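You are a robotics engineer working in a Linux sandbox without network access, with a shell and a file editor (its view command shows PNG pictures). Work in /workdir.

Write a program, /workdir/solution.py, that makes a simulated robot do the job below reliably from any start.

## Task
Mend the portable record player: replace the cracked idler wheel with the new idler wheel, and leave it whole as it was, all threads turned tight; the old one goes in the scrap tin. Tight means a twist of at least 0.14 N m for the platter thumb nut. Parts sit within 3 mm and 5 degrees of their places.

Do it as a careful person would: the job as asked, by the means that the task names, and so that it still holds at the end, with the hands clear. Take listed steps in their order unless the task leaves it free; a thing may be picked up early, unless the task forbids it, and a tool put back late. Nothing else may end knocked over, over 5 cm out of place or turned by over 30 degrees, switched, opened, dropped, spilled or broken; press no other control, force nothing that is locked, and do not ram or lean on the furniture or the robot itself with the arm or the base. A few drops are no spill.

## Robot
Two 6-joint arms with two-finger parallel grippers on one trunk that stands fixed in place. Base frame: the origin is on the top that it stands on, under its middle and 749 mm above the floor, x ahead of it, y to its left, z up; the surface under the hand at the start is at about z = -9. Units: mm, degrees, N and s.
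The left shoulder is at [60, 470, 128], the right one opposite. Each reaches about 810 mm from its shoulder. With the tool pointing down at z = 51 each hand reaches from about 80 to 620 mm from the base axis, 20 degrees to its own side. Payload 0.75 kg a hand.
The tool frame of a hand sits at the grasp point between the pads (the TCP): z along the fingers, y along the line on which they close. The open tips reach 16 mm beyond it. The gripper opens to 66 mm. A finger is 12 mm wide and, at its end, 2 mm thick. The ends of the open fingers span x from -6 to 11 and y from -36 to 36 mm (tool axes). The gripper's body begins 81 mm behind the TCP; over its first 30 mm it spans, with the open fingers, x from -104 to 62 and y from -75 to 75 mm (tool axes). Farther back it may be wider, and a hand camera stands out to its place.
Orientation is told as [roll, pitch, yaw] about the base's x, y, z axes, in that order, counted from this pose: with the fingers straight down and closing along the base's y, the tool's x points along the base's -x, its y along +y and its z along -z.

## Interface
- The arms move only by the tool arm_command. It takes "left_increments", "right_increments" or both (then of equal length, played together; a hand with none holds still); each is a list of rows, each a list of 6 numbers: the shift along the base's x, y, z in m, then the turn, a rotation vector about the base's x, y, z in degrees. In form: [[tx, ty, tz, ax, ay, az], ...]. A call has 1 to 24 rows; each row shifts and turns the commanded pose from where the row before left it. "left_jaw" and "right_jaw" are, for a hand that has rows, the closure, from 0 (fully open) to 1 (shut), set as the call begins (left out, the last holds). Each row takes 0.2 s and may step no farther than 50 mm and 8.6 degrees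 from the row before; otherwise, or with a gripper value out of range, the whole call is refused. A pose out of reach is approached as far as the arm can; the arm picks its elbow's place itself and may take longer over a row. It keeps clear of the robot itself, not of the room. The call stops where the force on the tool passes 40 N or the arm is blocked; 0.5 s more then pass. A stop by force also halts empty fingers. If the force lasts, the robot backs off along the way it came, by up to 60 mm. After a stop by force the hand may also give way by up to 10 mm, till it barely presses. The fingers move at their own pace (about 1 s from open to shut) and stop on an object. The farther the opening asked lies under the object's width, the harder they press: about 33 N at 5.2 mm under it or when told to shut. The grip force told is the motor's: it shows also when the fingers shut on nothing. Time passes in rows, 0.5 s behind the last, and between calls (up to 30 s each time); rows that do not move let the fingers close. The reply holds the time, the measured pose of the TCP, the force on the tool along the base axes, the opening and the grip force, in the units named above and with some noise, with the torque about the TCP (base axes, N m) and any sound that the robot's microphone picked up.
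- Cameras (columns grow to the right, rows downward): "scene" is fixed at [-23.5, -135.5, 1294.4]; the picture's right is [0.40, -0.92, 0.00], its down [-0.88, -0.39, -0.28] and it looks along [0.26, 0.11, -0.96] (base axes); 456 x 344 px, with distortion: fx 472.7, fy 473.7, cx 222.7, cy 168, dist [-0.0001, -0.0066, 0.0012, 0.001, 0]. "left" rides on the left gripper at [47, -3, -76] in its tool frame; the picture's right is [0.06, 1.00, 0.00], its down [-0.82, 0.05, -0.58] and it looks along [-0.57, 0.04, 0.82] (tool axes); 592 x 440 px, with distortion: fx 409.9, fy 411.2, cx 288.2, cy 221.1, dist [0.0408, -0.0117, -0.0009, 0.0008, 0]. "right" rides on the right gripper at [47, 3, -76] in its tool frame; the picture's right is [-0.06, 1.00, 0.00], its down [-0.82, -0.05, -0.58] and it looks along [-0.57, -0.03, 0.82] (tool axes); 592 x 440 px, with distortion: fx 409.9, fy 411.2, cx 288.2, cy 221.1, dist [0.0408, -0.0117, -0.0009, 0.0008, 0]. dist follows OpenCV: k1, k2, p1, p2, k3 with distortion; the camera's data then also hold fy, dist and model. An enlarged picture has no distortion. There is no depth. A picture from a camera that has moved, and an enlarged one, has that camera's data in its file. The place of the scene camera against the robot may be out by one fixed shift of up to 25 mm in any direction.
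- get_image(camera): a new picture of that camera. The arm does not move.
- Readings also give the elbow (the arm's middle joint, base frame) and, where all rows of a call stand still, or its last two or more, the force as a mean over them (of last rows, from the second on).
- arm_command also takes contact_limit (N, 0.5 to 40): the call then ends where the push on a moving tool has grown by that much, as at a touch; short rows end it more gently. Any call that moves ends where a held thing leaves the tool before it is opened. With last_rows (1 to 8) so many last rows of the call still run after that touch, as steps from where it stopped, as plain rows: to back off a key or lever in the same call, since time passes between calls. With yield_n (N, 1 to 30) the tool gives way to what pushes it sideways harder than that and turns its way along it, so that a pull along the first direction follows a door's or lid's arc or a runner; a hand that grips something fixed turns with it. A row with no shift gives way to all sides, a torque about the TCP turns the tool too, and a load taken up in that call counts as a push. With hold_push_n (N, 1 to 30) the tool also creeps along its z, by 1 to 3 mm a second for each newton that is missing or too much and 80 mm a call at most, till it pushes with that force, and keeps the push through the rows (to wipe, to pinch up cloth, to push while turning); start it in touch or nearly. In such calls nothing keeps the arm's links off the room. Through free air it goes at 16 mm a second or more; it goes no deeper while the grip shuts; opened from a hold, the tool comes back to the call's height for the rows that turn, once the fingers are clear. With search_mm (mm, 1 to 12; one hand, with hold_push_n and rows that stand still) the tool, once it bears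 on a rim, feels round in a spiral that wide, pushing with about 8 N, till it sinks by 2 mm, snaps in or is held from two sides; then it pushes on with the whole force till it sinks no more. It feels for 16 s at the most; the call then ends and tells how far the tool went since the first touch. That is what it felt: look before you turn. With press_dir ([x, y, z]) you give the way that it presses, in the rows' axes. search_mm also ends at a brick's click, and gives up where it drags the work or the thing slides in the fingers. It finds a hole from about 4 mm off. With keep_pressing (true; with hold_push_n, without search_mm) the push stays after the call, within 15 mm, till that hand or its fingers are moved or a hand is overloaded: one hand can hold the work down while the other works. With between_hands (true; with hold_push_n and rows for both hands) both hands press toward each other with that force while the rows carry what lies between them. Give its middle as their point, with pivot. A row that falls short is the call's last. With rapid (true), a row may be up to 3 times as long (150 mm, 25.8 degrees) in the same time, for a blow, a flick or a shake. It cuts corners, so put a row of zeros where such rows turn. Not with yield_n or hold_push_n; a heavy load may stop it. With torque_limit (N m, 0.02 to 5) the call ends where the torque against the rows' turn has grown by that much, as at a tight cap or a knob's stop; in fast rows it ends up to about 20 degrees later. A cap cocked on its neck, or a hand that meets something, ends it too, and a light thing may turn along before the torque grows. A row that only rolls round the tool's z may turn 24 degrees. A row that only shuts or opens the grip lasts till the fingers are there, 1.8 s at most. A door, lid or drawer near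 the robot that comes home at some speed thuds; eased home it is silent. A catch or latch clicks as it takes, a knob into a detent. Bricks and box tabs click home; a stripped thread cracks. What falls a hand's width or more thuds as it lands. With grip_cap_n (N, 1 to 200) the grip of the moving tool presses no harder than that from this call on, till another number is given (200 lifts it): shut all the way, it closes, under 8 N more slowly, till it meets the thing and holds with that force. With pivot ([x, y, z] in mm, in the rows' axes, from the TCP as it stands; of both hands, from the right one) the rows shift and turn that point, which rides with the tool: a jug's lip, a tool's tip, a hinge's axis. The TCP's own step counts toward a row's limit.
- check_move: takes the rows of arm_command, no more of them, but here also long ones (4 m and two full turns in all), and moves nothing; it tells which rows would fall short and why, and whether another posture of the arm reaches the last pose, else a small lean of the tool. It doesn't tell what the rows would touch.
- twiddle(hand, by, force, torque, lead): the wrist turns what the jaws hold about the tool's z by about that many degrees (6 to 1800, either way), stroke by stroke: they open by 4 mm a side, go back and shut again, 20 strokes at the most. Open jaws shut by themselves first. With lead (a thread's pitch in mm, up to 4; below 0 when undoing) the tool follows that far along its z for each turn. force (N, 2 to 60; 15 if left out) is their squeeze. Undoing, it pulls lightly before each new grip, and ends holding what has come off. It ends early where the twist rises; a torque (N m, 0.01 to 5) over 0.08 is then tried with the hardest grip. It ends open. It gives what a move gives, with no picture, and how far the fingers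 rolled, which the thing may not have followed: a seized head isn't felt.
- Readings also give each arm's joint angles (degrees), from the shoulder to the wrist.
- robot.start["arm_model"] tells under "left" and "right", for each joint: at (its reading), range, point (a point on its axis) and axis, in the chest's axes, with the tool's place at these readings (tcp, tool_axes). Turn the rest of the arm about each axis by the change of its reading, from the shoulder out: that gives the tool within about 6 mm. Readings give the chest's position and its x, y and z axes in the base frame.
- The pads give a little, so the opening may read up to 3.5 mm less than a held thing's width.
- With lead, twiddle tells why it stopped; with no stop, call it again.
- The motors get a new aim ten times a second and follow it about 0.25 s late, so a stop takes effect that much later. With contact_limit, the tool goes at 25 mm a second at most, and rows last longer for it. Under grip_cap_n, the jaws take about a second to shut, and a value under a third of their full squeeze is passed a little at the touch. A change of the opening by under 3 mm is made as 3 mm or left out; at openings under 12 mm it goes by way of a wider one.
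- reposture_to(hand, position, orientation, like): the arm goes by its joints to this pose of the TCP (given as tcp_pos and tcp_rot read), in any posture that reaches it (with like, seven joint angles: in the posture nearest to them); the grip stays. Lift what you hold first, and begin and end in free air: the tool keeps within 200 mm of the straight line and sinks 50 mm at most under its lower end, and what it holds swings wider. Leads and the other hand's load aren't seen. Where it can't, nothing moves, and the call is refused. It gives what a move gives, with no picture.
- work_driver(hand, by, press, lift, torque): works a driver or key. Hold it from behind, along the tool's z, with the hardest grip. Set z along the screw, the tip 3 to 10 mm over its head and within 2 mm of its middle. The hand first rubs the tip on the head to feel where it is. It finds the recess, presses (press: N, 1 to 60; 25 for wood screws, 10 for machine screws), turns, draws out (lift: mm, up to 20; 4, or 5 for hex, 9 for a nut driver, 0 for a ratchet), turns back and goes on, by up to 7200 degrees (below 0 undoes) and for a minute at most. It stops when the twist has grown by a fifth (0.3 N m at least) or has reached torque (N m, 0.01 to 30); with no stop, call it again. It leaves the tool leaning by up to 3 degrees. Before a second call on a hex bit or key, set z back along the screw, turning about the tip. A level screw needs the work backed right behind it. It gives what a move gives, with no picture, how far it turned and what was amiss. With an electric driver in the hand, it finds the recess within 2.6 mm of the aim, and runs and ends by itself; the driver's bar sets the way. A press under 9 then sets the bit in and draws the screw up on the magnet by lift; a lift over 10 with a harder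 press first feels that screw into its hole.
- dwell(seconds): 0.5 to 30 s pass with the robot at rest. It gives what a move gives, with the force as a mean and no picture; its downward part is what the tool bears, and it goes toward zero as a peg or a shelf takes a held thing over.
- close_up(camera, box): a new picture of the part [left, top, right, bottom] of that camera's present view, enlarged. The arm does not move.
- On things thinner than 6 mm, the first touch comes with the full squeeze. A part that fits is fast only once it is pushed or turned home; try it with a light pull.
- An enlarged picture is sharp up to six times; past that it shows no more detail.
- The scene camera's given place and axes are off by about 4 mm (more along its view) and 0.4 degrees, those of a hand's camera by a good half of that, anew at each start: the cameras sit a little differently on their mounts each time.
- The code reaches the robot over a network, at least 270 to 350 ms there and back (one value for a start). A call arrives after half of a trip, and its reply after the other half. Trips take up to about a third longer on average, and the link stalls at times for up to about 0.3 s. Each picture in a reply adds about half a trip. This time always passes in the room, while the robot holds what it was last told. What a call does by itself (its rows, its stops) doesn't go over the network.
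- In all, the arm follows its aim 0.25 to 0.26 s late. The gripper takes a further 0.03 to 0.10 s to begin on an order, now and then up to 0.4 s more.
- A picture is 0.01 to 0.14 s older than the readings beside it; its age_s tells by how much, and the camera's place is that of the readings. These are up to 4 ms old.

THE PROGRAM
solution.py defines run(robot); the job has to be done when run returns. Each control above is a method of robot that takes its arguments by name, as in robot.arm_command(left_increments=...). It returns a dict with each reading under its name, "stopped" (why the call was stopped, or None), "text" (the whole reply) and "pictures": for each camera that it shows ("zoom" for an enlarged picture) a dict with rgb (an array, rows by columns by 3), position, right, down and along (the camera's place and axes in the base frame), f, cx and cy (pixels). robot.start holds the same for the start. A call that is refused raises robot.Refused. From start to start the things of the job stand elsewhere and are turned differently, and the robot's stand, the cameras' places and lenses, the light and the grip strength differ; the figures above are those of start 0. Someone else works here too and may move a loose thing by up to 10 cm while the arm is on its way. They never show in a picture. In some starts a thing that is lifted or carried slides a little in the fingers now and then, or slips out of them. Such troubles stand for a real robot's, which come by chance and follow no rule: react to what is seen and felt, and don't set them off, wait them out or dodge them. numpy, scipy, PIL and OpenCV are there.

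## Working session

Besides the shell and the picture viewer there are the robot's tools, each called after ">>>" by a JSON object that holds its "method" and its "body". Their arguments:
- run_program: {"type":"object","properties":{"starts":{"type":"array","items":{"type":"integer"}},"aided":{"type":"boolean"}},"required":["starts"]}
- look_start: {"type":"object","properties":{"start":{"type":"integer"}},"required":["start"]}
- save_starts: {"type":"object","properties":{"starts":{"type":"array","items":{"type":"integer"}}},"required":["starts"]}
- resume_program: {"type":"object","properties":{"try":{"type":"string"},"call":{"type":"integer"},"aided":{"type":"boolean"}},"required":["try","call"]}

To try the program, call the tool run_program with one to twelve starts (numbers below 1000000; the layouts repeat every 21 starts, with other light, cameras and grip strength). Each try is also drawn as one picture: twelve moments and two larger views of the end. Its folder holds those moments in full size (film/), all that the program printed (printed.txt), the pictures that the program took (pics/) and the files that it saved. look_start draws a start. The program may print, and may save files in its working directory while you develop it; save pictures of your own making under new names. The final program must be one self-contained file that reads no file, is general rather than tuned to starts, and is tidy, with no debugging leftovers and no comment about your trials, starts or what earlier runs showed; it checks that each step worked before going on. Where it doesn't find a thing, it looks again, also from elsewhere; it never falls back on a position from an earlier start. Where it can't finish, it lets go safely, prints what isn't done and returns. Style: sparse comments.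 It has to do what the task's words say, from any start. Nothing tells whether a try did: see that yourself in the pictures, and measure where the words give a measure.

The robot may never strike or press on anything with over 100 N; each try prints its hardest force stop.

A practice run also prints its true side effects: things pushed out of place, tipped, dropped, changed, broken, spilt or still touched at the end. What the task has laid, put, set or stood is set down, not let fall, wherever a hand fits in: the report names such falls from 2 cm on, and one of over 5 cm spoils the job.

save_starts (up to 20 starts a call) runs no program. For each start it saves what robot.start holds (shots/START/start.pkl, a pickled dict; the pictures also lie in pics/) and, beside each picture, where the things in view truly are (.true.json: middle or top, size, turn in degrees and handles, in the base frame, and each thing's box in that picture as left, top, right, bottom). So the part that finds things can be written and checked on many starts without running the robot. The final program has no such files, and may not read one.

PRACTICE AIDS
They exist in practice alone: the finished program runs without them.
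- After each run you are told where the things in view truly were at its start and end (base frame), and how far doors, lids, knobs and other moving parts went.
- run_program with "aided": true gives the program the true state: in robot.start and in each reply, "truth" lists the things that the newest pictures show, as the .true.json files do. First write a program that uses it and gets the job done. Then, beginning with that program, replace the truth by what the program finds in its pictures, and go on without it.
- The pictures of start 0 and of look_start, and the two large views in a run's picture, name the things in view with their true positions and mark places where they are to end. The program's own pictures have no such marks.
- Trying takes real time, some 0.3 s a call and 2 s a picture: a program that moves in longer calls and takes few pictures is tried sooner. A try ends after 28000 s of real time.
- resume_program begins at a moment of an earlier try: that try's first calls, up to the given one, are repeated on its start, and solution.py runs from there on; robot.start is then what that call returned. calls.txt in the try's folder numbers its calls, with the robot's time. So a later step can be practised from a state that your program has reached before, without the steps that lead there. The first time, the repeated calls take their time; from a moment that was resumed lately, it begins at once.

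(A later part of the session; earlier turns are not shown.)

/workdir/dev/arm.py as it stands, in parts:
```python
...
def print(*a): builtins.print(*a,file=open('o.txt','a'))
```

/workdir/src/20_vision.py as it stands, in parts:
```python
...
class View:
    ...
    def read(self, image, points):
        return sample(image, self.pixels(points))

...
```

```bash
cd /workdir && awk '/===== fit the new wheel/,/===== put the platter/' runs/023_start107/o.txt | awk '/> pick/{n++} n>=1' | cut -c1-165 | tail -150
```

```text
309 r 1 523.2 [274.3 111.3  86.7]  qe [-0.07 -0.87  1.05  0.04 -0.91 -0.26] [2.4, 11.9, 13.4] -0.17 38.7 31.3
310 r 1 524.5 [273.7 111.4  88.3]  qe [ 0.03 -1.57 -0.02 -0.32 -0.3   0.1 ] [-5.3, -13.6, -3.0] 0.03 38.7 31.8
< sink -1.2073811135052466
> release
311 r 4 526.4 [274.7 111.3  89.2]  qe [ 0.02 -1.56  0.14  0.05 -0.42  0.1 ] [0.9, 1.2, 0.0] -0.03 51.7 0.0
312 r 5 528.3 [273.5 111.  117.3] err [-1.2 -0.3 -1.9] [-0.3  0.2  0.2] qe [-0.04 -3.08 -0.74 -0.09  0.2   0.29] [-0.1, 1.6, -6.9] 0.0 51.7 0.1
< prepare ('left', 0)
> locate_works left
313 r 2 530.3 [274.3 109.9 132.8] err [ 0.8 -1.1  1.1] [-0.2  0.4 -0.3] qe [ 0.16 -0.41 -0.07 -0.38 -0.47  0.19] [-7.7, -20.6, -4.6] 0.03 51.7 0.0
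314 r 20 535.2 [ 374.3 -420.4  199.1] err [-0.7  2.6  1.1] [ 0.1 -0.1  0.2] qe [-0.59 -0.09 -0.62  0.08  0.25 -0.44] [-9.0, -2.0, -5.0] -0.02 51.7 0.1
316 l 4 538.1 [374.3 423.4 198.8]  qe [ 0.09 -1.12 -0.11  0.1  -0.08 -0.01] [2.9, 0.2, -1.1] -0.02 65.8 0.1
317 l 8 540.9 [344.8 207.5 147.3] err [-1.5  0.7 -0.4] [-0.1  0.1 -0.1] qe [ 0.16  0.04 -1.12 -0.05 -0.09 -0.14] [-6.0, 6.5, -0.8] 0.04 65.8 0.0
318 look left
     fit COLLAR [374.4 163.3  67.8] d [-0.1  0.2  0.1] tilt 0.0 share 0.98
     fit CAPSTAN [358.7 213.   67.8] d [-0.  -0.2 -0. ] tilt 0.0 share 0.77
> pick new wheel left 0
319 l 6 543.7 [273.9 110.1 113.4] err [-1.   0.3 -1.2] [0.  0.2 0.1] qe [ 0.15 -0.25 -0.9   0.03 -0.16 -0.34] [-6.4, 10.8, -2.0] 0.03 65.8 0.0
320 l 4 545.6 [274.3 108.8 113.1]  qe [ 0.16 -0.45 -0.66 -0.1  -0.11  0.02] [-6.7, 12.4, -2.5] 0.0 54.9 0.0
321 look left
     fit WHEEL [274.3 111.8  67.9] d [ 0.3 -0.9 -0.2] tilt 0.1 share 0.93
322 l 3 547.7 [276.8 105.  108.7]  qe [ 0.07 -0.52  0.3  -0.03 -0.27 -0.15] [2.0, -1.3, 4.3] -0.03 54.9 0.1
323 l 2 549.0 [275.2 107.5 102.4]  qe [ 0.   -0.84  0.36 -0.05 -0.32 -0.05] [2.3, -3.8, 3.9] 0.01 54.9 0.1
324 l 2 550.3 [275.1 108.   99.9]  qe [-0.03 -0.66  0.49 -0.09 -0.44 -0.09] [2.4, -3.8, 5.3] -0.02 54.9 0.1
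325 l 2 551.6 [274.5 109.6  95.1]  qe [-0.05 -0.48  0.16 -0.08 -0.28 -0.15] [1.5, -3.9, 4.6] 0.01 54.9 0.1
326 l 2 552.8 [275.3 109.6  93.3]  qe [-0.   -0.12  0.17 -0.01 -0.44 -0.16] [2.0, -2.8, 6.1] 0.0 54.9 0.1
327 l 2 554.1 [275.3 109.3  88.2]  qe [ 0.05 -0.17  0.12 -0.11 -0.36  0.  ] [1.8, -2.0, 5.5] -0.07 54.9 0.0
328 l 1 555.2 [275.3 109.3  87.7]  qe [ 0.07 -0.1   0.13 -0.1  -0.44  0.02] [1.8, -1.7, 5.1] 0.0 54.9 0.1
329 l 1 556.3 [275.4 109.4  86.1]  qe [ 0.11 -0.04  0.12 -0.1  -0.49  0.05] [1.5, -2.7, 6.0] -0.04 54.9 0.0
330 l 1 557.5 [275.9 108.8  84.2]  qe [ 0.16 -0.14  0.29 -0.09 -0.56 -0.01] [1.3, -2.2, 7.3] 0.02 54.9 0.0
331 l 4 559.4 [276.8 108.4  83.9]  qe [ 0.12 -0.13  0.23  0.18 -0.24 -0.07] [2.5, -4.4, 9.9] 0.03 38.5 31.9
> see_hold 0.2 0.5
332 look left
     fit WHEEL [275.7 112.3  68. ] d [ 1.5  0.3 -0. ] tilt 0.3 share 0.86
< hold new wheel [ 4.1  0.  16. ] [-0.7 -0.1] lean 0 true tilt 0
333 l 4 561.7 [275.5 109.7  99.4] err [-1.3  1.1 -1.5] [0.2 0.3 0.1] qe [ 0.14 -2.23 -0.94  0.    0.28 -0.1 ] [-0.7, 0.7, -9.0] -0.02 38.5 31.8
334 l 12 565.0 [338.5 201.1 111.8] err [-1.  -0.6 -0. ] [ 0.3  0.1 -0.3] qe [-0.44 -2.21  0.31  0.01 -0.02  0.2 ] [7.9, -9.0, -2.1] -0.04 38.5 32.0
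> see_hold 3.0 4.0
335 look left
     fit WHEEL [335.2 202.5  96. ] d [ 0.2 -0.  -0.4] tilt 1.1 share 0.93
< hold new wheel [ 3.9  0.  16.4] [ 0.5 -0.1] lean 0 true tilt 1
336 l 2 566.9 [338.6 200.3 104.1] err [-1.1 -1.4 -1. ] [0.  0.1 0.1] qe [-0.4  -0.43  0.19  0.15 -0.28 -0.57] [-1.2, 1.4, 4.1] 0.02 38.5 32.4
> sink [335.7 202.7  70.8] 10.0 4.0
337 l 2 568.2 [340.6 202.2 100.8]  qe [-0.2  -0.3   0.15  0.18 -0.14 -0.41] [1.5, -2.7, 5.0] 0.03 38.5 32.2
338 l 1 569.3 [340.4 202.3 100.3]  qe [-0.11 -0.29  0.18  0.18 -0.18 -0.32] [2.0, -2.7, 5.5] 0.0 38.5 31.4
339 l 1 570.4 [340.4 202.3 100.3]  qe [-0.02 -0.3   0.23  0.18 -0.22 -0.23] [2.9, -2.3, 5.9] -0.01 38.5 31.9
340 l 1 571.5 [340.2 202.4  99.8]  qe [ 0.06 -0.3   0.18  0.19 -0.16 -0.16] [2.6, -1.7, 4.5] -0.02 38.5 32.1
341 l 1 572.6 [340.2 202.4  99.7]  qe [ 0.15 -0.3   0.16  0.19 -0.14 -0.07] [3.2, -1.2, 5.1] 0.01 38.5 31.9
342 l 1 573.7 [339.9 202.   99.7]  qe [ 0.16 -0.31  0.17  0.19 -0.15 -0.06] [3.1, -1.7, 4.8] -0.04 38.5 32.7
343 l 1 574.9 [338.6 202.6  97.8]  qe [ 0.15 -0.12 -0.08  0.14 -0.18 -0.06] [2.2, -1.7, 4.8] -0.02 38.5 32.2
344 l 1 576.0 [338.6 202.   97.2]  qe [ 0.07  0.07 -0.05  0.14 -0.39 -0.14] [2.4, -0.7, 6.3] -0.05 38.5 31.9
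345 l 1 577.1 [338.6 201.9  97.2]  qe [-0.02  0.37 -0.05  0.2  -0.6  -0.27] [-2.5, 3.8, 9.4] -0.01 38.5 32.1
346 l 1 578.1 [338.7 201.9  97.2]  qe [ 0.01 -1.18 -0.23 -0.   -0.    0.01] [7.0, -8.0, 2.3] 0.01 38.5 32.3
< sink 10.097342087036754
347 l 1 579.3 [336.4 203.7 103.5] err [-2.3  1.8 -0.7] [ 0.1  0.3 -0. ] qe [ 0.02 -1.82 -1.17 -0.1   0.24  0.1 ] [-1.8, 0.2, -7.3] 0.01 38.5 32.1
> see_hold 3.0 4.0
348 look left
     fit WHEEL [332.5 204.7  87.3] d [ 0. -0. -0.] tilt 0.2 share 0.92
< hold new wheel [ 3.9  0.  16.5] [0.6 0. ] lean 0 true tilt 2
> sink [336.8 202.7  70.8] 10.0 4.0
349 l 2 581.2 [338.7 201.8 106.5]  qe [-0.12 -0.97 -1.   -0.08 -0.19 -0.14] [-4.7, 3.7, -3.6] 0.06 38.5 32.2
350 l 2 582.5 [341.5 199.2 106.3]  qe [-0.25 -0.38 -0.58 -0.1  -0.12 -0.19] [-5.2, 5.3, 0.3] 0.05 38.5 31.9
351 l 2 583.9 [344.  198.7 104.9]  qe [-0.24 -0.18  0.11  0.02 -0.12 -0.35] [1.3, -2.3, 5.1] 0.03 38.5 32.2
352 l 2 585.1 [342.3 201.7  98.5]  qe [-0.05 -0.46  0.15 -0.05 -0.18 -0.18] [3.2, -3.7, 3.9] 0.06 38.5 31.6
353 l 1 586.2 [341.3 202.9  97.2]  qe [ 0.09 -0.56  0.03 -0.08 -0.17 -0.04] [3.4, -3.6, 4.3] 0.04 38.5 32.0
354 l 1 587.3 [340.9 201.9  97.3]  qe [ 0.04 -0.53  0.01 -0.02 -0.1  -0.12] [3.9, -4.3, 5.1] 0.05 38.5 32.1
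355 l 1 588.4 [341.  201.7  97.2]  qe [ 0.07 -0.35  0.14 -0.05 -0.28 -0.08] [3.5, -1.7, 6.3] 0.0 38.5 31.7
356 l 1 589.5 [340.9 201.8  97. ]  qe [ 0.08 -0.22  0.34 -0.05 -0.61 -0.07] [5.4, -4.9, 14.8] 0.02 38.5 32.3
357 l 1 590.6 [340.7 201.9  96.9]  qe [-0.01 -1.14 -0.31  0.    0.03 -0.01] [5.0, -2.9, 2.5] -0.05 38.5 31.7
< sink 9.800251137492342
358 l 1 591.7 [338.5 203.7 103.1] err [-2.2  1.8 -0.8] [ 0.2  0.2 -0. ] qe [-0.06 -1.82 -1.18  0.05  0.28 -0.05] [-1.3, 0.8, -7.9] 0.02 38.5 32.3
> see_hold 3.0 4.0
359 look left
     fit WHEEL [334.9 204.1  86.5] d [ 0. -0. -0.] tilt 2.1 share 0.93
< hold new wheel [ 3.8  0.  16.5] [0.6 0.1] lean 0 true tilt 1
> sink [335.2 203.7  70.8] 10.0 4.0
360 l 1 593.4 [338.5 203.7 103.4]  qe [-0.   -1.52 -0.97 -0.04 -0.18  0.04] [2.0, -2.1, -4.1] 0.02 38.5 31.4
361 l 1 594.5 [340.  202.3 103.3]  qe [ 0.03 -1.24 -0.75 -0.02 -0.1   0.05] [2.0, -1.9, -0.6] 0.01 38.5 31.7
362 l 1 595.6 [341.2 201.2 103.6]  qe [ 0.04 -1.21 -0.11  0.04 -0.32  0.04] [4.5, -3.0, 2.0] -0.02 38.5 32.3
363 l 1 596.7 [341.2 201.3 100.9]  qe [ 0.11 -1.37  0.22 -0.02 -0.22  0.12] [7.2, -6.1, 2.2] 0.03 38.5 32.1
364 l 1 597.8 [339.4 203.1  98.2]  qe [ 0.14 -1.62  0.15  0.05 -0.17  0.09] [8.1, -7.8, 1.3] 0.03 38.5 32.1
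365 l 1 599.0 [338.8 203.6  97.2]  qe [ 0.2  -1.76  0.14  0.03 -0.24  0.16] [9.8, -8.9, 1.4] -0.03 38.5 32.6
366 l 1 600.2 [338.7 203.5  97.2]  qe [ 0.2  -1.69  0.03  0.09 -0.13  0.03] [10.5, -7.7, 2.3] 0.07 38.5 32.1
367 l 1 601.4 [338.7 203.5  97.2]  qe [ 0.21 -1.46  0.13  0.16 -0.37  0.01] [10.9, -7.7, 4.0] 0.02 38.5 32.1
368 l 1 602.5 [338.8 202.4  96.7]  qe [ 0.09 -1.21  0.08  0.23 -0.13 -0.15] [8.0, -5.8, 3.2] 0.04 38.5 31.9
369 l 1 603.6 [339.  202.2  96.5]  qe [ 0.01 -1.14  0.36  0.29 -0.4  -0.26] [8.2, -5.9, 5.7] 0.05 38.5 32.3
370 l 1 604.7 [339.1 202.3  96.3]  qe [-0.01 -0.9   0.38  0.29 -0.3  -0.28] [7.6, -6.0, 9.6] 0.03 38.5 31.7
371 l 1 605.8 [339.1 202.5  95.5]  qe [ 0.02 -1.21 -0.37  0.    0.15  0.02] [0.4, -0.8, -2.3] -0.02 38.5 31.9
< sink 8.959064596867695
372 l 1 606.9 [338.6 203.1  99.8] err [-0.5  0.5 -2.7] [ 0.2  0.2 -0. ] qe [ 0.01 -2.33 -0.88  0.05  0.49  0.01] [-0.2, 0.4, -7.6] -0.01 38.5 31.7
> see_hold 3.0 4.0
373 look left
     fit WHEEL [335.5 203.3  83.4] d [ 0. -0. -0.] tilt 3.7 share 0.91
< hold new wheel [ 3.8  0.  16.5] [0.6 0.1] lean 0 true tilt 2
> sink [335.2 201.8  70.8] 10.0 4.0
374 l 1 608.6 [338.8 203.  102.6] err [ 0.2  0.  -1.8] [0.1 0.1 0. ] qe [ 0.02 -2.36 -0.65  0.07  0.37  0.02] [-0.6, 0.2, -8.6] 0.0 38.5 31.7
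375 l 1 609.7 [338.8 203.  102.6]  qe [ 0.18 -2.12 -0.53  0.06  0.01  0.19] [1.8, -0.8, -6.4] 0.03 38.5 32.0
376 l 1 610.8 [338.7 201.5 102.7]  qe [ 0.16 -1.85 -0.45  0.07  0.01  0.17] [4.7, -4.2, -2.3] 0.05 38.5 32.2
377 l 1 611.9 [339.3 200.5 102.8]  qe [ 0.14 -1.69 -0.19  0.07 -0.04  0.15] [9.0, -7.4, 0.5] 0.01 38.5 32.2
378 l 1 613.0 [339.1 200.3 100.8]  qe [ 0.12 -1.76 -0.04  0.05  0.01  0.12] [8.9, -7.4, 0.9] 0.01 38.5 31.8
379 l 1 614.2 [338.9 200.6 100.3]  qe [ 0.1  -1.87  0.09  0.05  0.    0.1 ] [8.6, -8.1, 2.1] 0.03 38.5 32.2
380 l 1 615.4 [338.1 201.7  99.2]  qe [ 0.09 -2.01  0.06  0.12 -0.11  0.05] [9.9, -9.3, -0.4] 0.02 38.5 31.4
381 l 1 616.5 [337.7 202.   97.7]  qe [ 0.12 -1.82 -0.1   0.03 -0.09  0.11] [10.5, -10.0, 0.8] 0.05 38.5 31.9
382 l 1 617.5 [337.8 201.9  97.5]  qe [ 0.11 -1.48 -0.18  0.06 -0.13  0.09] [8.0, -7.9, 3.2] 0.03 38.5 31.8
383 l 1 618.7 [337.9 201.8  97.5]  qe [ 0.08 -1.22 -0.11  0.13 -0.36  0.03] [7.0, -6.4, 6.3] 0.05 38.5 32.1
384 l 1 619.7 [338.1 201.6  97.5]  qe [ 0.1  -0.98 -0.03  0.1  -0.55 -0.05] [4.2, -3.2, 7.6] 0.01 38.5 32.2
385 l 1 620.8 [338.2 201.6  97.6]  qe [ 0.09 -0.69 -0.01  0.14 -0.65 -0.07] [5.4, -4.5, 10.8] 0.06 38.5 32.1
386 l 1 621.9 [338.3 201.5  97.4]  qe [-0.03 -1.16 -0.31  0.07  0.13 -0.06] [5.3, -3.9, 1.5] 0.02 38.5 32.5
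< sink 10.218904431237636
387 l 1 623.0 [336.5 203.1 103. ] err [-1.8  1.6 -1.4] [ 0.1  0.2 -0. ] qe [-0.02 -1.9  -1.18  0.01  0.42  0.01] [-0.7, 1.4, -8.6] 0.01 38.5 31.9
> see_hold 3.0 4.0
388 look left
     fit WHEEL [333.4 202.9  86.6] d [-0.  0.  0.] tilt 4.6 share 0.92
< hold new wheel [ 3.8  0.  16.5] [0.6 0. ] lean 0 true tilt 3
> sink [336.3 203.7  70.8] 10.0 4.0
389 l 1 624.6 [337.8 203.3 103.8]  qe [-0.15 -1.54 -0.92  0.07 -0.11 -0.04] [-2.5, 2.4, -5.9] 0.06 38.5 32.3
390 l 1 625.7 [339.5 202.8 104. ]  qe [-0.13 -1.15 -0.72  0.05 -0.19 -0.11] [-1.4, 0.2, -3.0] 0.06 38.5 32.2
391 l 1 626.8 [341.2 201.3 104.1]  qe [-0.19 -0.99 -0.22  0.14 -0.19 -0.2 ] [1.4, -3.3, 0.8] 0.07 38.5 31.6
392 l 2 628.2 [340.8 201.5 101.1]  qe [-0.18 -1.12  0.08  0.03 -0.16 -0.15] [5.7, -6.6, 2.4] 0.03 38.5 32.1
393 l 1 629.2 [339.5 202.8  98.9]  qe [-0.25 -1.39  0.13  0.11 -0.23 -0.28] [7.8, -8.5, 2.0] 0.0 38.5 32.1
394 l 1 630.3 [339.9 203.8  98.2]  qe [-0.13 -1.46  0.08  0.1  -0.1  -0.16] [6.9, -8.0, 2.5] 0.05 38.5 32.3
395 l 1 631.4 [339.8 203.9  97.9]  qe [-0.05 -1.5   0.07  0.09 -0.05 -0.09] [6.6, -7.8, 2.2] 0.01 38.5 32.3
396 l 1 632.5 [339.4 204.   97. ]  qe [ 0.03 -1.34  0.09 -0.01 -0.17  0.04] [6.2, -7.4, 4.6] 0.0 38.5 32.1
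397 l 1 633.7 [339.  203.6  95.7]  qe [-0.01 -1.14 -0.05  0.04 -0.01 -0.03] [7.5, -6.0, 2.5] -0.01 38.5 32.2
398 l 1 634.8 [339.1 203.6  94.9]  qe [-0.04 -1.01  0.01  0.11 -0.13 -0.1 ] [5.8, -6.1, 4.0] 0.01 38.5 31.8
399 l 1 635.9 [339.2 203.5  94. ]  qe [-0.03 -0.86  0.03  0.08 -0.16 -0.08] [5.3, -5.3, 2.5] 0.01 38.5 31.6
400 l 1 637.0 [339.6 203.3  93.1]  qe [ 0.02 -0.69  0.01  0.01 -0.03  0.  ] [3.4, -4.5, 4.4] 0.03 38.5 32.1
401 l 1 638.0 [339.2 203.3  91.8]  qe [-0.02 -0.64  0.1   0.04 -0.17 -0.16] [3.6, -3.0, 4.7] 0.08 38.5 32.1
402 l 1 639.1 [339.5 203.   91.6]  qe [-0.05 -0.46  0.22  0.07 -0.25 -0.2 ] [2.8, -2.8, 4.4] 0.07 38.5 31.5
403 l 1 640.2 [339.2 203.4  90. ]  qe [-0.05 -0.35  0.15  0.05 -0.14 -0.2 ] [2.5, -3.8, 6.3] 0.04 38.5 32.3
404 l 1 641.3 [339.1 203.3  89.1]  qe [-0.06 -0.21  0.17  0.02 -0.17 -0.2 ] [2.3, -2.9, 5.6] 0.07 38.5 32.4
405 l 1 642.4 [339.4 203.2  88. ]  qe [-0.13 -0.09  0.2   0.17 -0.16 -0.35] [4.5, -3.9, 8.7] 0.05 38.5 32.2
406 l 1 643.4 [339.4 203.2  88. ]  qe [-0.1   0.06  0.41  0.07 -0.46 -0.26] [4.1, -4.3, 16.1] 0.08 38.5 32.0
407 l 1 644.6 [339.5 203.1  88.1]  qe [-0.   -1.18 -0.21 -0.   -0.03  0.  ] [4.2, -4.3, 0.8] 0.0 38.5 32.1
< sink 0.5312267765085352
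> release
408 l 4 646.4 [339.5 203.1  88.1]  qe [-0.   -1.18 -0.21 -0.   -0.03  0.  ] [4.2, -5.0, -0.6] 0.05 51.5 0.1
409 l 4 648.2 [339.  203.5 117. ] err [-0.5  0.4 -1. ] [ 0.2  0.1 -0.3] qe [-0.05 -2.18 -0.72  0.09  0.22  0.2 ] [-1.4, -1.8, -8.1] -0.01 51.5 0.0
> locate new wheel left
410 l 4 650.1 [338.7 203.8 117.2]  qe [-0.04 -2.15 -0.71  0.06  0.09 -0.08] [-0.6, 0.8, -7.8] -0.02 66.0 0.0
411 l 6 652.3 [320.8 217.1 145.5] err [-1.7  0.3 -0.8] [-0. -0.  0.] qe [ 0.02 -1.78 -1.09  0.18  0.54 -0.44] [-0.5, 1.0, -8.1] -0.04 66.0 0.1
412 look left
     fit WHEEL [336.7 202.5  70.6] d [-0.4 -0.2 -0.7] tilt 0.0 share 0.97
  located new wheel [336.7 202.5  67.8] tilt 0.0 true [338.0, 204.0, 75.0] 0
> locate_works left
413 l 2 654.3 [344.4 208.9 148.2] err [-1.8  2.   0.4] [ 0.4 -0.1 -0.3] qe [-0.32  0.13 -1.08  0.18  0.15 -0.19] [-9.7, 8.6, -4.9] 0.0 66.0 0.1
414 look left
     fit COLLAR [374.5 163.2  67.8] d [ 0.2 -0.   0.1] tilt 0.0 share 0.96
     fit CAPSTAN [358.9 213.   67.7] d [ 0.1 -0.1 -0. ] tilt 0.0 share 0.70
KEEP k8 414
===== put the platter back
```

```bash
cd /workdir && awk '/> start_nut/{n++} n>=1' runs/023_start113/o.txt | cut -c1-165 | head -120
```

```text
> start_nut
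360 l 1 583.2 [320.8 118.5 143.6] err [ 0.3 -0.9 -1. ] [0.1 0.2 0. ] qe [ 0.03 -2.58 -0.34  0.02  0.14 -0.13] [1.9, -1.4, -7.1] -0.03 24.6 33.6
361 l 24 588.9 [376.8  15.9 146.4] err [-0.1 -0.7 -0.2] [ 0.3 -0.  -0.1] qe [ 0.05 -0.91  0.55  0.   -0.44  0.26] [-12.4, 19.1, -5.8] -0.06 24.6 32.9
> see_hold 3.0 4.0
362 look left
     fit NUT [377.3  15.9 126.1] d [ 0.   0.4 -1. ] tilt 1.0 share 0.91
< hold thumb nut [ 0.9  0.1 20.6] [-2.9 -0.8] lean 0 true tilt 0
363 l 2 590.7 [376.2  14.7 139.4] err [-0.4 -1.1 -1.2] [-0.3 -0.3 -0.1] qe [ 0.03 -3.    0.56 -0.09 -0.42  0.27] [16.7, -22.1, 4.6] -0.08 24.6 33.4
> sink [376.8  15.9 109. ] 3 4.0
364 l 1 591.8 [376.   15.1 134.1]  qe [-0.06 -3.11  0.48 -0.02 -0.31  0.22] [16.5, -22.8, 4.4] -0.06 24.6 33.6
365 l 1 592.8 [375.9  15.2 134. ]  qe [-0.12 -3.16  0.56 -0.02 -0.34  0.16] [17.4, -23.9, 4.4] -0.02 24.6 33.0
366 l 1 593.9 [375.8  15.3 134.1]  qe [-0.19 -3.18  0.62 -0.02 -0.38  0.09] [16.6, -24.1, 4.3] -0.03 24.6 33.3
367 l 1 595.0 [375.9  15.2 134.1]  qe [-0.26 -3.29  0.82 -0.02 -0.48  0.03] [12.6, -19.3, 3.1] 0.0 24.6 32.7
368 l 1 596.1 [375.9  15.2 134.1]  qe [-0.32 -3.37  0.97 -0.02 -0.55 -0.03] [13.2, -19.0, 2.3] 0.02 24.6 33.2
369 l 1 597.1 [376.5  16.3 133.2]  qe [-0.27 -3.12  0.33 -0.02 -0.16 -0.09] [16.4, -24.4, 4.5] 0.05 24.6 32.9
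370 l 1 598.2 [376.6  16.2 132.9]  qe [-0.28 -3.09  0.59  0.06 -0.39 -0.06] [15.6, -23.4, 4.7] 0.03 24.6 32.8
371 l 1 599.3 [376.7  16.1 132.5]  qe [-0.25 -2.84  0.44  0.01 -0.27 -0.02] [15.4, -23.2, 5.9] 0.02 24.6 33.2
372 l 1 600.4 [376.7  16.1 132.5]  qe [-0.24 -2.73  0.62  0.02 -0.42  0.01] [13.8, -22.4, 6.6] 0.06 24.6 33.4
373 l 1 601.5 [376.5  16.1 132.4]  qe [-0.25 -2.34  0.25  0.05 -0.15  0.02] [14.3, -22.5, 7.2] 0.01 24.6 33.0
374 l 1 602.6 [376.4  16.  132.2]  qe [-0.23 -2.29  0.51 -0.02 -0.38  0.04] [14.3, -21.0, 7.3] 0.01 24.6 33.1
375 l 1 603.6 [377.   15.7 130. ]  qe [-0.21 -2.29  0.48 -0.   -0.21  0.08] [14.2, -21.7, 7.7] 0.01 24.6 32.5
376 l 1 604.6 [377.   15.7 130. ]  qe [-0.18 -2.22  0.74 -0.05 -0.32  0.13] [14.6, -20.1, 8.0] 0.01 24.6 33.2
377 l 1 605.8 [377.   15.7 130.1]  qe [-0.16 -2.26  1.2  -0.03 -0.6   0.17] [-0.7, 0.5, -3.6] -0.05 24.6 32.7
378 l 1 606.9 [376.9  15.7 130. ]  qe [-0.17 -2.34  1.72  0.04 -0.97  0.19] [13.7, -21.1, 9.6] -0.02 24.6 33.0
379 l 1 608.0 [376.9  15.4 130.8]  qe [ 0.01 -1.93  0.8  -0.09 -0.78  0.01] [-12.2, 17.4, -5.3] -0.01 24.6 33.5
< sink 0.3928289938061227
> turn_nut -150.0
380 l 20 612.9 [376.8  15.4 130.6]  qe [-0.03 -2.11  1.09  0.02 -1.03 -0.65] [-14.6, 20.2, -13.2] 0.04 24.6 32.8
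  !! 381 stops so far: 1, the hardest at 40 N / stopped in row 3 (left hand): the force on the tool passed its limit at 40 N (the readings are from after the stop); 
  !! 382 stops so far: 1, the hardest at 40 N
382 l 3 615.5 [376.1  15.7 133.9]  qe [ 0.   -1.52 -0.11  0.01 -0.07  0.1 ] [-6.2, 9.0, -3.6] -0.04 24.6 32.1
383 l 3 616.9 [376.2  15.6 133.8]  qe [ 0.   -3.94 -0.57  0.   -0.03  0.  ] [-2.4, 4.5, -17.2] -0.03 24.6 32.8
< turn_nut True
384 l 3 618.4 [376.3  15.3 134.1] err [ 0.1 -0.3 -9.7] [ 0.8  0.6 -0.2] qe [ 0.01 -1.35 -0.47 -0.    0.19 -0.09] [-14.3, 21.1, -12.8] 0.03 24.6 32.5
  !! 385 stops so far: 2, the hardest at 40 N / stopped in row 1 (left hand): the force on the tool passed its limit at 40 N (the readings are from after the stop); 
386 l 1 620.9 [375.5  16.4 135.9] err [ -0.8   1.1 -10.9] [ 0.4  0.3 -0.2] qe [ 0.   -1.53 -0.11  0.   -0.07  0.  ] [-1.7, 2.2, 2.3] -0.04 24.6 33.0
< TROUBLE start_nut the left hand was stopped: stopped in row 1 (left hand): the force on the tool passed its limit at 40 N (the readings are from after the stop); t
> recover
387 look left
388 l 1 622.6 [375.4  16.6 135.9]  qe [ 0.01 -1.6   0.03 -0.1  -0.14  0.01] [14.4, -19.6, 10.0] -0.01 24.6 33.4
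389 l 4 624.3 [375.4  16.6 135.9]  qe [ 0.01 -1.6   0.03 -0.1  -0.14  0.01] [13.9, -18.7, 9.5] -0.03 24.6 32.8
390 l 3 625.8 [375.   17.2 136.2] err [ -0.4   0.5 -11.7] [0.2 0.1 0. ] qe [ 0.01 -3.37 -1.62 -0.12  0.75  0.02] [-9.5, 15.8, -26.9] 0.01 24.6 33.7
391 l 1 626.9 [374.8  17.4 136.1]  qe [-0.05 -1.23 -0.69  0.14  0.25 -0.03] [6.2, -9.1, 5.4] -0.02 24.6 33.2
> release
392 l 4 629.6 [374.8  17.4 136.1]  qe [-0.05 -1.23 -0.69  0.14  0.25 -0.03] [2.6, -3.4, 2.7] 0.0 37.5 0.1
393 l 4 631.2 [376.2  18.5 165.4] err [ 1.4  1.2 -0.7] [-2.  -1.7 -0.1] qe [ 0.04 -3.2   0.24  0.05 -0.41  0.07] [11.6, -16.9, 2.2] 0.02 37.5 0.0
> locate thumb nut left
394 l 4 634.1 [375.8  18.5 165.9]  qe [ 0.   -3.14  0.22  0.05 -0.45  0.03] [7.5, -10.3, 6.7] -0.04 65.7 0.1
396 l 29 641.8 [363.3  35.8 179.6] err [ 0.1 -0.6 -2.9] [-0.   0.2 -0.1] qe [-0.13 -2.77 -0.06  0.   -0.02  0.36] [8.0, -10.1, 0.1] -0.01 65.7 0.1
397 look left
     fit NUT [373.6  20.8 115.6] d [-2.4  2.8 -0. ] tilt 0.0 share 0.35
     fit NUT [375.2  18.5 109.2] d [-0.7  0.4 -6.4] tilt 3.5 share 0.88
  located thumb nut [375.2  18.5 105.2] tilt 3.5 true [373.0, 22.0, 115.0] 0
> locate platter left
398 l 2 643.7 [348.1  55.1 204.5] err [-0.8 -0.7 -2.5] [ 0.3  0.3 -0.2] qe [ 0.08 -2.83  0.23  0.13  0.13 -0.18] [11.4, -15.2, 4.6] 0.02 65.7 0.0
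399 look left
     fit PLATTER [375.   18.2  71.7] d [-1.7  2.3 -0.4] tilt 0.1 share 0.99
  located platter [375.   18.2  67.7] tilt 0.1 true [372.0, 22.0, 87.0] 0
400 l 3 645.9 [374.6  20.8 158.3] err [-0.5  2.1 -1.3] [ 0.3  0.2 -0.1] qe [-0.1   0.36 -2.04 -0.17  0.76 -0.1 ] [-13.8, 18.8, -7.3] 0.04 65.7 0.0
401 l 4 648.0 [375.8  20.  158.1]  qe [-0.08 -0.53 -0.41 -0.07 -0.08 -0.07] [-14.8, 19.2, -7.9] -0.01 40.5 0.1
402 look left
     fit NUT [375.4  18.3 109.2] d [ 0.2 -0.2  0. ] tilt 0.0 share 0.85
403 l 3 650.0 [376.8  19.2 151.3]  qe [ 0.02 -0.89  0.64  0.05 -0.66  0.1 ] [3.1, -3.9, 5.0] -0.02 40.5 0.2
404 l 1 651.0 [375.6  18.4 146.9]  qe [-0.01 -1.04  0.47  0.05 -0.54  0.19] [4.7, -4.9, 5.3] -0.04 40.5 0.0
405 l 2 652.4 [375.4  18.4 140.5]  qe [ 0.01 -1.36  0.71 -0.04 -0.76  0.22] [5.7, -7.9, 4.5] -0.09 40.5 0.1
406 l 2 653.7 [375.5  18.  133.4]  qe [-0.01 -1.53  0.51 -0.03 -0.5   0.24] [7.4, -9.4, 5.5] -0.03 40.5 0.0
407 l 1 654.8 [375.5  17.9 132.9]  qe [-0.02 -1.71  1.05 -0.04 -0.85  0.13] [7.7, -8.8, 5.5] -0.02 40.5 0.0
408 l 1 655.9 [375.1  19.  128.3]  qe [-0.   -1.76  0.44 -0.03 -0.58  0.16] [8.4, -11.5, 4.1] -0.05 40.5 0.1
409 l 1 656.9 [375.1  18.9 128.2]  qe [ 0.   -1.59  0.09 -0.03 -0.41  0.16] [8.3, -11.1, 4.8] -0.01 40.5 0.0
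410 l 1 658.1 [375.2  18.8 128.3]  qe [ 0.01 -1.46 -0.12 -0.03 -0.33  0.17] [-1.3, 1.3, -1.6] 0.0 40.5 0.1
411 l 1 659.2 [375.2  18.8 128.3]  qe [ 0.02 -1.32 -0.39 -0.03 -0.2   0.18] [-1.0, 2.2, -0.8] -0.05 40.5 0.1
412 l 1 660.2 [375.5  18.  129.9]  qe [ 0.   -1.16 -0.36 -0.03 -0.09  0.16] [-10.4, 14.7, -6.1] -0.02 40.5 0.0
413 l 1 661.3 [375.5  18.  129.9]  qe [-0.   -1.45 -0.25  0.    0.    0.  ] [3.5, -3.2, 1.1] -0.04 40.5 0.0
414 l 4 663.3 [375.5  18.  129.9]  qe [-0.   -1.45 -0.25  0.    0.    0.  ] [0.3, 0.1, -1.4] -0.02 33.6 0.0
415 l 8 665.7 [375.2  18.2 129.3]  qe [-0.03 -1.37 -0.51  0.02  0.15  0.71] [7.5, -11.0, 4.2] 0.0 33.6 0.2
416 l 2 667.0 [374.5  17.4 131.4] err [-0.9 -0.9 -3.1] [ 0.2  0.2 -0. ] qe [-0.27 -2.98  0.15  0.11 -0.24 -0.32] [16.5, -21.7, 3.8] 0.05 33.6 0.1
417 l 1 668.1 [374.9  18.4 129.7]  qe [-0.26 -2.75 -0.01  0.07 -0.22 -0.19] [14.7, -22.0, 4.8] 0.02 33.6 0.0
418 l 1 669.1 [375.9  18.4 127.4]  qe [-0.2  -2.61 -0.14  0.06 -0.   -0.11] [14.9, -21.5, 4.2] 0.04 33.6 0.0
419 l 1 670.2 [375.6  18.8 123.4]  qe [-0.16 -2.64 -0.34  0.03  0.08 -0.06] [16.0, -20.8, 4.0] 0.06 33.6 0.0
420 l 4 672.5 [375.6  19.  123.7]  qe [-0.17 -2.7  -0.18  0.08 -0.11 -0.06] [-5.4, 7.2, -4.6] 0.07 25.2 11.0
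421 l 23 678.4 [375.2  18.4 123.5]  qe [-0.21 -2.44 -0.71  0.01  0.45 -0.53] [-3.1, 2.8, -3.1] 0.07 25.2 10.8
422 l 1 679.5 [375.1  18.5 123.6]  qe [-0.01 -1.41 -0.3   0.01  0.    0.29] [-1.3, 3.0, -0.6] 0.01 25.2 10.5
423 l 4 681.4 [375.1  18.6 123.6]  qe [-0.   -1.38 -0.35  0.01  0.03  0.3 ] [2.1, -2.2, 0.2] -0.04 34.2 0.1
424 l 15 685.3 [375.   18.2 123.4]  qe [-0.06 -1.61  0.03  0.07 -0.24  0.38] [-2.1, 4.3, -2.4] 0.01 34.2 0.0
425 l 4 687.4 [375.5  18.5 125. ]  qe [-0.05 -1.53  0.18  0.22 -0.37 -0.2 ] [-6.1, 7.9, 0.6] 0.0 25.2 12.1
426 l 24 694.3 [375.2  18.5 124. ]  qe [-0.03 -1.21 -0.58  0.09  0.27 -0.75] [6.8, -9.6, 2.8] 0.0 24.9 12.4
427 l 1 695.4 [375.2  18.4 124. ]  qe [-0.01 -1.48 -0.19  0.   -0.03  0.09] [-1.2, 2.4, 0.0] -0.05 24.9 12.4
428 l 4 697.3 [375.4  18.7 124. ]  qe [ 0.03 -1.44 -0.28  0.    0.01  0.03] [-1.8, 3.2, -1.7] -0.02 33.9 0.1
429 l 15 701.2 [374.7  18.3 124.5]  qe [-0.08 -1.45 -0.15  0.05 -0.13  0.55] [-6.7, 8.3, -3.4] 0.0 33.9 0.1
430 l 4 703.5 [375.5  18.8 124.3]  qe [ 0.01 -1.55 -0.01  0.07 -0.24 -0.26] [-6.2, 9.3, -1.4] -0.01 24.3 10.6
431 l 24 710.9 [375.   18.6 123.5]  qe [-0.06 -1.33 -0.56  0.14  0.23 -0.69] [2.0, -2.0, -0.7] 0.02 24.0 12.9
432 l 1 712.0 [375.   18.6 123.5]  qe [-0.   -1.46 -0.23  0.01 -0.01  0.3 ] [3.3, -3.8, -0.2] 0.02 24.0 13.1
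433 l 4 714.3 [375.   18.6 123.1]  qe [-0.   -1.45 -0.33  0.01  0.07  0.3 ] [7.3, -9.0, 4.1] -0.01 34.2 0.1
434 l 15 718.2 [374.9  18.7 122.5]  qe [-0.03 -1.5  -0.35  0.05  0.05  0.57] [-6.9, 10.6, -5.0] 0.0 34.2 0.2
435 l 4 720.8 [375.4  19.1 125.4]  qe [ 0.01 -1.48  0.17  0.12 -0.43  0.2 ] [-1.9, 3.1, 0.3] -0.04 25.5 10.6
436 l 24 729.3 [375.1  18.7 124.7]  qe [-0.02 -1.26 -0.38  0.11  0.11 -0.6 ] [-0.2, 1.1, -0.7] 0.09 25.5 10.2
437 l 1 730.3 [375.1  18.7 124.7]  qe [ 0.03 -1.4  -0.35 -0.08  0.09  0.32] [-1.8, 3.3, -1.8] 0.03 25.5 10.5
438 l 4 732.2 [375.1  18.7 124.7]  qe [ 0.03 -1.4  -0.35 -0.08  0.09  0.32] [-1.7, 2.3, -1.2] 0.03 34.5 0.1
439 l 15 736.1 [374.5  18.5 122.6]  qe [-0.05 -1.4  -0.75 -0.06  0.39  0.74] [4.9, -7.3, 1.2] -0.01 34.5 0.0
440 l 4 738.2 [375.1  19.9 122.9]  qe [ 0.09 -1.39 -0.69 -0.06  0.11  0.36] [5.7, -7.4, 0.2] -0.01 25.2 13.6
441 l 24 745.0 [374.5  19.  122.6]  qe [-0.03 -1.48 -0.58 -0.    0.13 -0.33] [-13.0, 16.3, -6.6] 0.05 25.2 12.8
442 l 1 746.1 [374.4  19.2 122.5]  qe [ 0.   -1.38 -0.4   0.01  0.08  0.2 ] [10.8, -14.5, 6.6] 0.05 24.9 12.2
443 l 4 748.4 [374.5  18.8 121.8]  qe [-0.05 -1.56 -0.21  0.09  0.01  0.16] [7.2, -9.6, 4.3] 0.0 33.9 0.1
444 l 15 752.3 [373.7  19.3 120.2]  qe [-0.02 -1.54 -0.55 -0.11  0.07  0.82] [-0.4, 0.8, -1.3] -0.01 33.9 0.1
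445 l 3 753.7 [374.7  18.8 131.5] err [-0.8  0.5 -3. ] [ 0.3  0.2 -0.3] qe [-0.2  -0.29 -1.16  0.19  0.49  0.03] [-13.5, 17.4, -5.6] -0.03 33.9 0.1
446 l 1 754.9 [375.3  18.7 131. ]  qe [-0.14 -0.43 -0.43  0.1  -0.15 -0.03] [-10.1, 13.0, -2.5] 0.03 33.9 0.0
447 l 1 756.0 [375.8  17.7 130.1]  qe [-0.16 -0.36 -0.15  0.11 -0.13 -0.02] [2.3, -2.4, 4.3] 0.0 33.9 0.0
448 l 1 757.0 [376.4  17.6 126.4]  qe [-0.11 -0.73  0.39  0.12 -0.31  0.04] [2.1, -3.0, 4.8] 0.02 33.9 0.0
449 l 1 758.1 [375.5  18.4 122.2]  qe [-0.11 -0.99  0.39  0.1  -0.4   0.05] [3.5, -6.0, 4.0] -0.02 33.9 0.2
450 l 4 760.4 [375.8  18.4 120.4]  qe [-0.09 -1.01  0.08  0.11 -0.08  0.08] [3.5, -6.2, 4.2] -0.01 24.0 12.4
451 l 23 770.2 [375.7  18.5 119.4]  qe [-0.06 -1.05 -0.05  0.03  0.01 -0.28] [-0.3, -0.4, -0.1] 0.07 24.0 11.4
452 l 1 771.3 [375.7  18.5 119.3]  qe [-0.01 -1.46 -0.25  0.02  0.    0.3 ] [3.8, -5.0, 3.4] -0.01 24.0 11.3
453 l 4 773.1 [375.7  18.5 119.3]  qe [-0.01 -1.46 -0.25  0.02  0.    0.3 ] [0.5, -0.1, -0.4] 0.02 33.9 0.0
454 l 15 777.0 [373.8  18.2 118.9]  qe [-0.18 -1.34 -0.56 -0.02  0.02  0.69] [-1.8, 1.7, -2.3] -0.03 33.9 0.0
455 l 3 778.5 [375.5  18.9 132.1] err [ 0.   0.6 -2.4] [ 0.3  0.1 -0.2] qe [-0.15 -2.8  -0.86 -0.14  0.35 -0.07] [5.8, -8.6, -3.0] -0.01 33.9 0.0
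456 l 1 779.6 [375.8  18.5 132.9]  qe [-0.13 -2.55 -0.61 -0.12  0.2  -0.03] [15.8, -21.0, 5.1] 0.01 33.9 0.0
457 l 1 780.6 [375.9  18.5 129.4]  qe [-0.13 -2.51 -0.76 -0.04  0.38 -0.1 ] [15.7, -21.6, 4.1] -0.03 33.9 0.0
458 l 1 781.8 [376.2  18.2 127.6]  qe [-0.07 -2.64 -0.29 -0.09  0.12 -0.03] [14.5, -21.5, 4.0] 0.04 33.9 0.1
459 l 1 782.8 [375.8  19.  123.9]  qe [-0.   -2.64 -0.47 -0.12  0.15  0.05] [16.8, -21.1, 3.3] -0.01 33.9 0.1
460 l 4 784.9 [375.4  20.  124.4]  qe [-0.01 -2.49 -0.65 -0.02  0.01  0.04] [7.7, -9.3, 0.8] 0.03 25.5 11.5
```

```bash
cd /workdir && cat > dev/holds.py <<'E'
import re,glob,sys,numpy as np
E=[]
for f in sorted(glob.glob('/workdir/runs/'+sys.argv[1]+'/o.txt')):
    L=open(f).read().split('\n'); last=None; o=[]
    for i,l in enumerate(L):
        if l.startswith('> see_hold'): first='0.2 0.5' in l
        if l.startswith('> release'): last=None
        m=re.match(r'< hold (.*?) \[(.*?)\] \[(.*?)\]',l)
        if m:
            h=np.array((m.group(2)+' '+m.group(3)).split(),float)
            if last is not None and not first:
                d=h-last
                if np.abs(d[:3]).max()>1.2 or np.abs(d[3:]).max()>3: o.append('%s %s'%(m.group(1),d.round(1)))
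            last=h
        m=re.search(r' err \[(.*?)\]',l)
        if m and 'TROUBLE' not in L[i+1]: E.append(np.linalg.norm(np.array(m.group(1).split(),float)))
    print(f.split('/')[-2],*o,sep=' | ')
print(np.percentile(E,[50,90,99,99.8,100]))
E
python3 dev/holds.py '02[01]_*';python3 dev/holds.py '023_*'; grep -n 'on_level\|GAPE' src/*.py
```

```text
020_start0
020_start9
021_start1
021_start10
021_start11
021_start16
021_start18
021_start19
021_start2
021_start3
021_start4 | new wheel [ 0.1 -0.3 -0.2 -0.1  4.2]
021_start6
021_start7
021_start8 | platter [ 0.1 -0.1  1.7  0.1  0.1]
[ 2.14475979  5.12295559 12.00041666 29.94018595 86.67237161]
023_start106
023_start107 | thumb nut [-0.1 -0.   1.9 -0.1  0.1]
023_start108
023_start110
023_start112
023_start113
023_start115
023_start116
023_start117
023_start121 | platter [-1.2 -0.1 -0.1  0.1  0.1]
023_start123
023_start124 | cracked wheel [0.5 0.  5.7 0.4 1. ]
[ 1.99373981  3.59680408  5.85206779  9.12903104 55.00199996]
src/10_geom.py:19:GAPE = 16.0
src/20_vision.py:31:    def on_level(self, uv, z):
src/50_hands.py:184:                points = apply(grasp, hand(part.width + GAPE))
src/50_hands.py:226:        arm.jaws(part.width + GAPE)
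src/50_hands.py:290:        arm.jaws(part.width + GAPE - 3)
src/50_hands.py:343:            arm.jaws(min(arm.reading("opening") + GAPE - 3, OPEN))
src/60_job.py:198:        arm.jaws(nut.width + GAPE)
```

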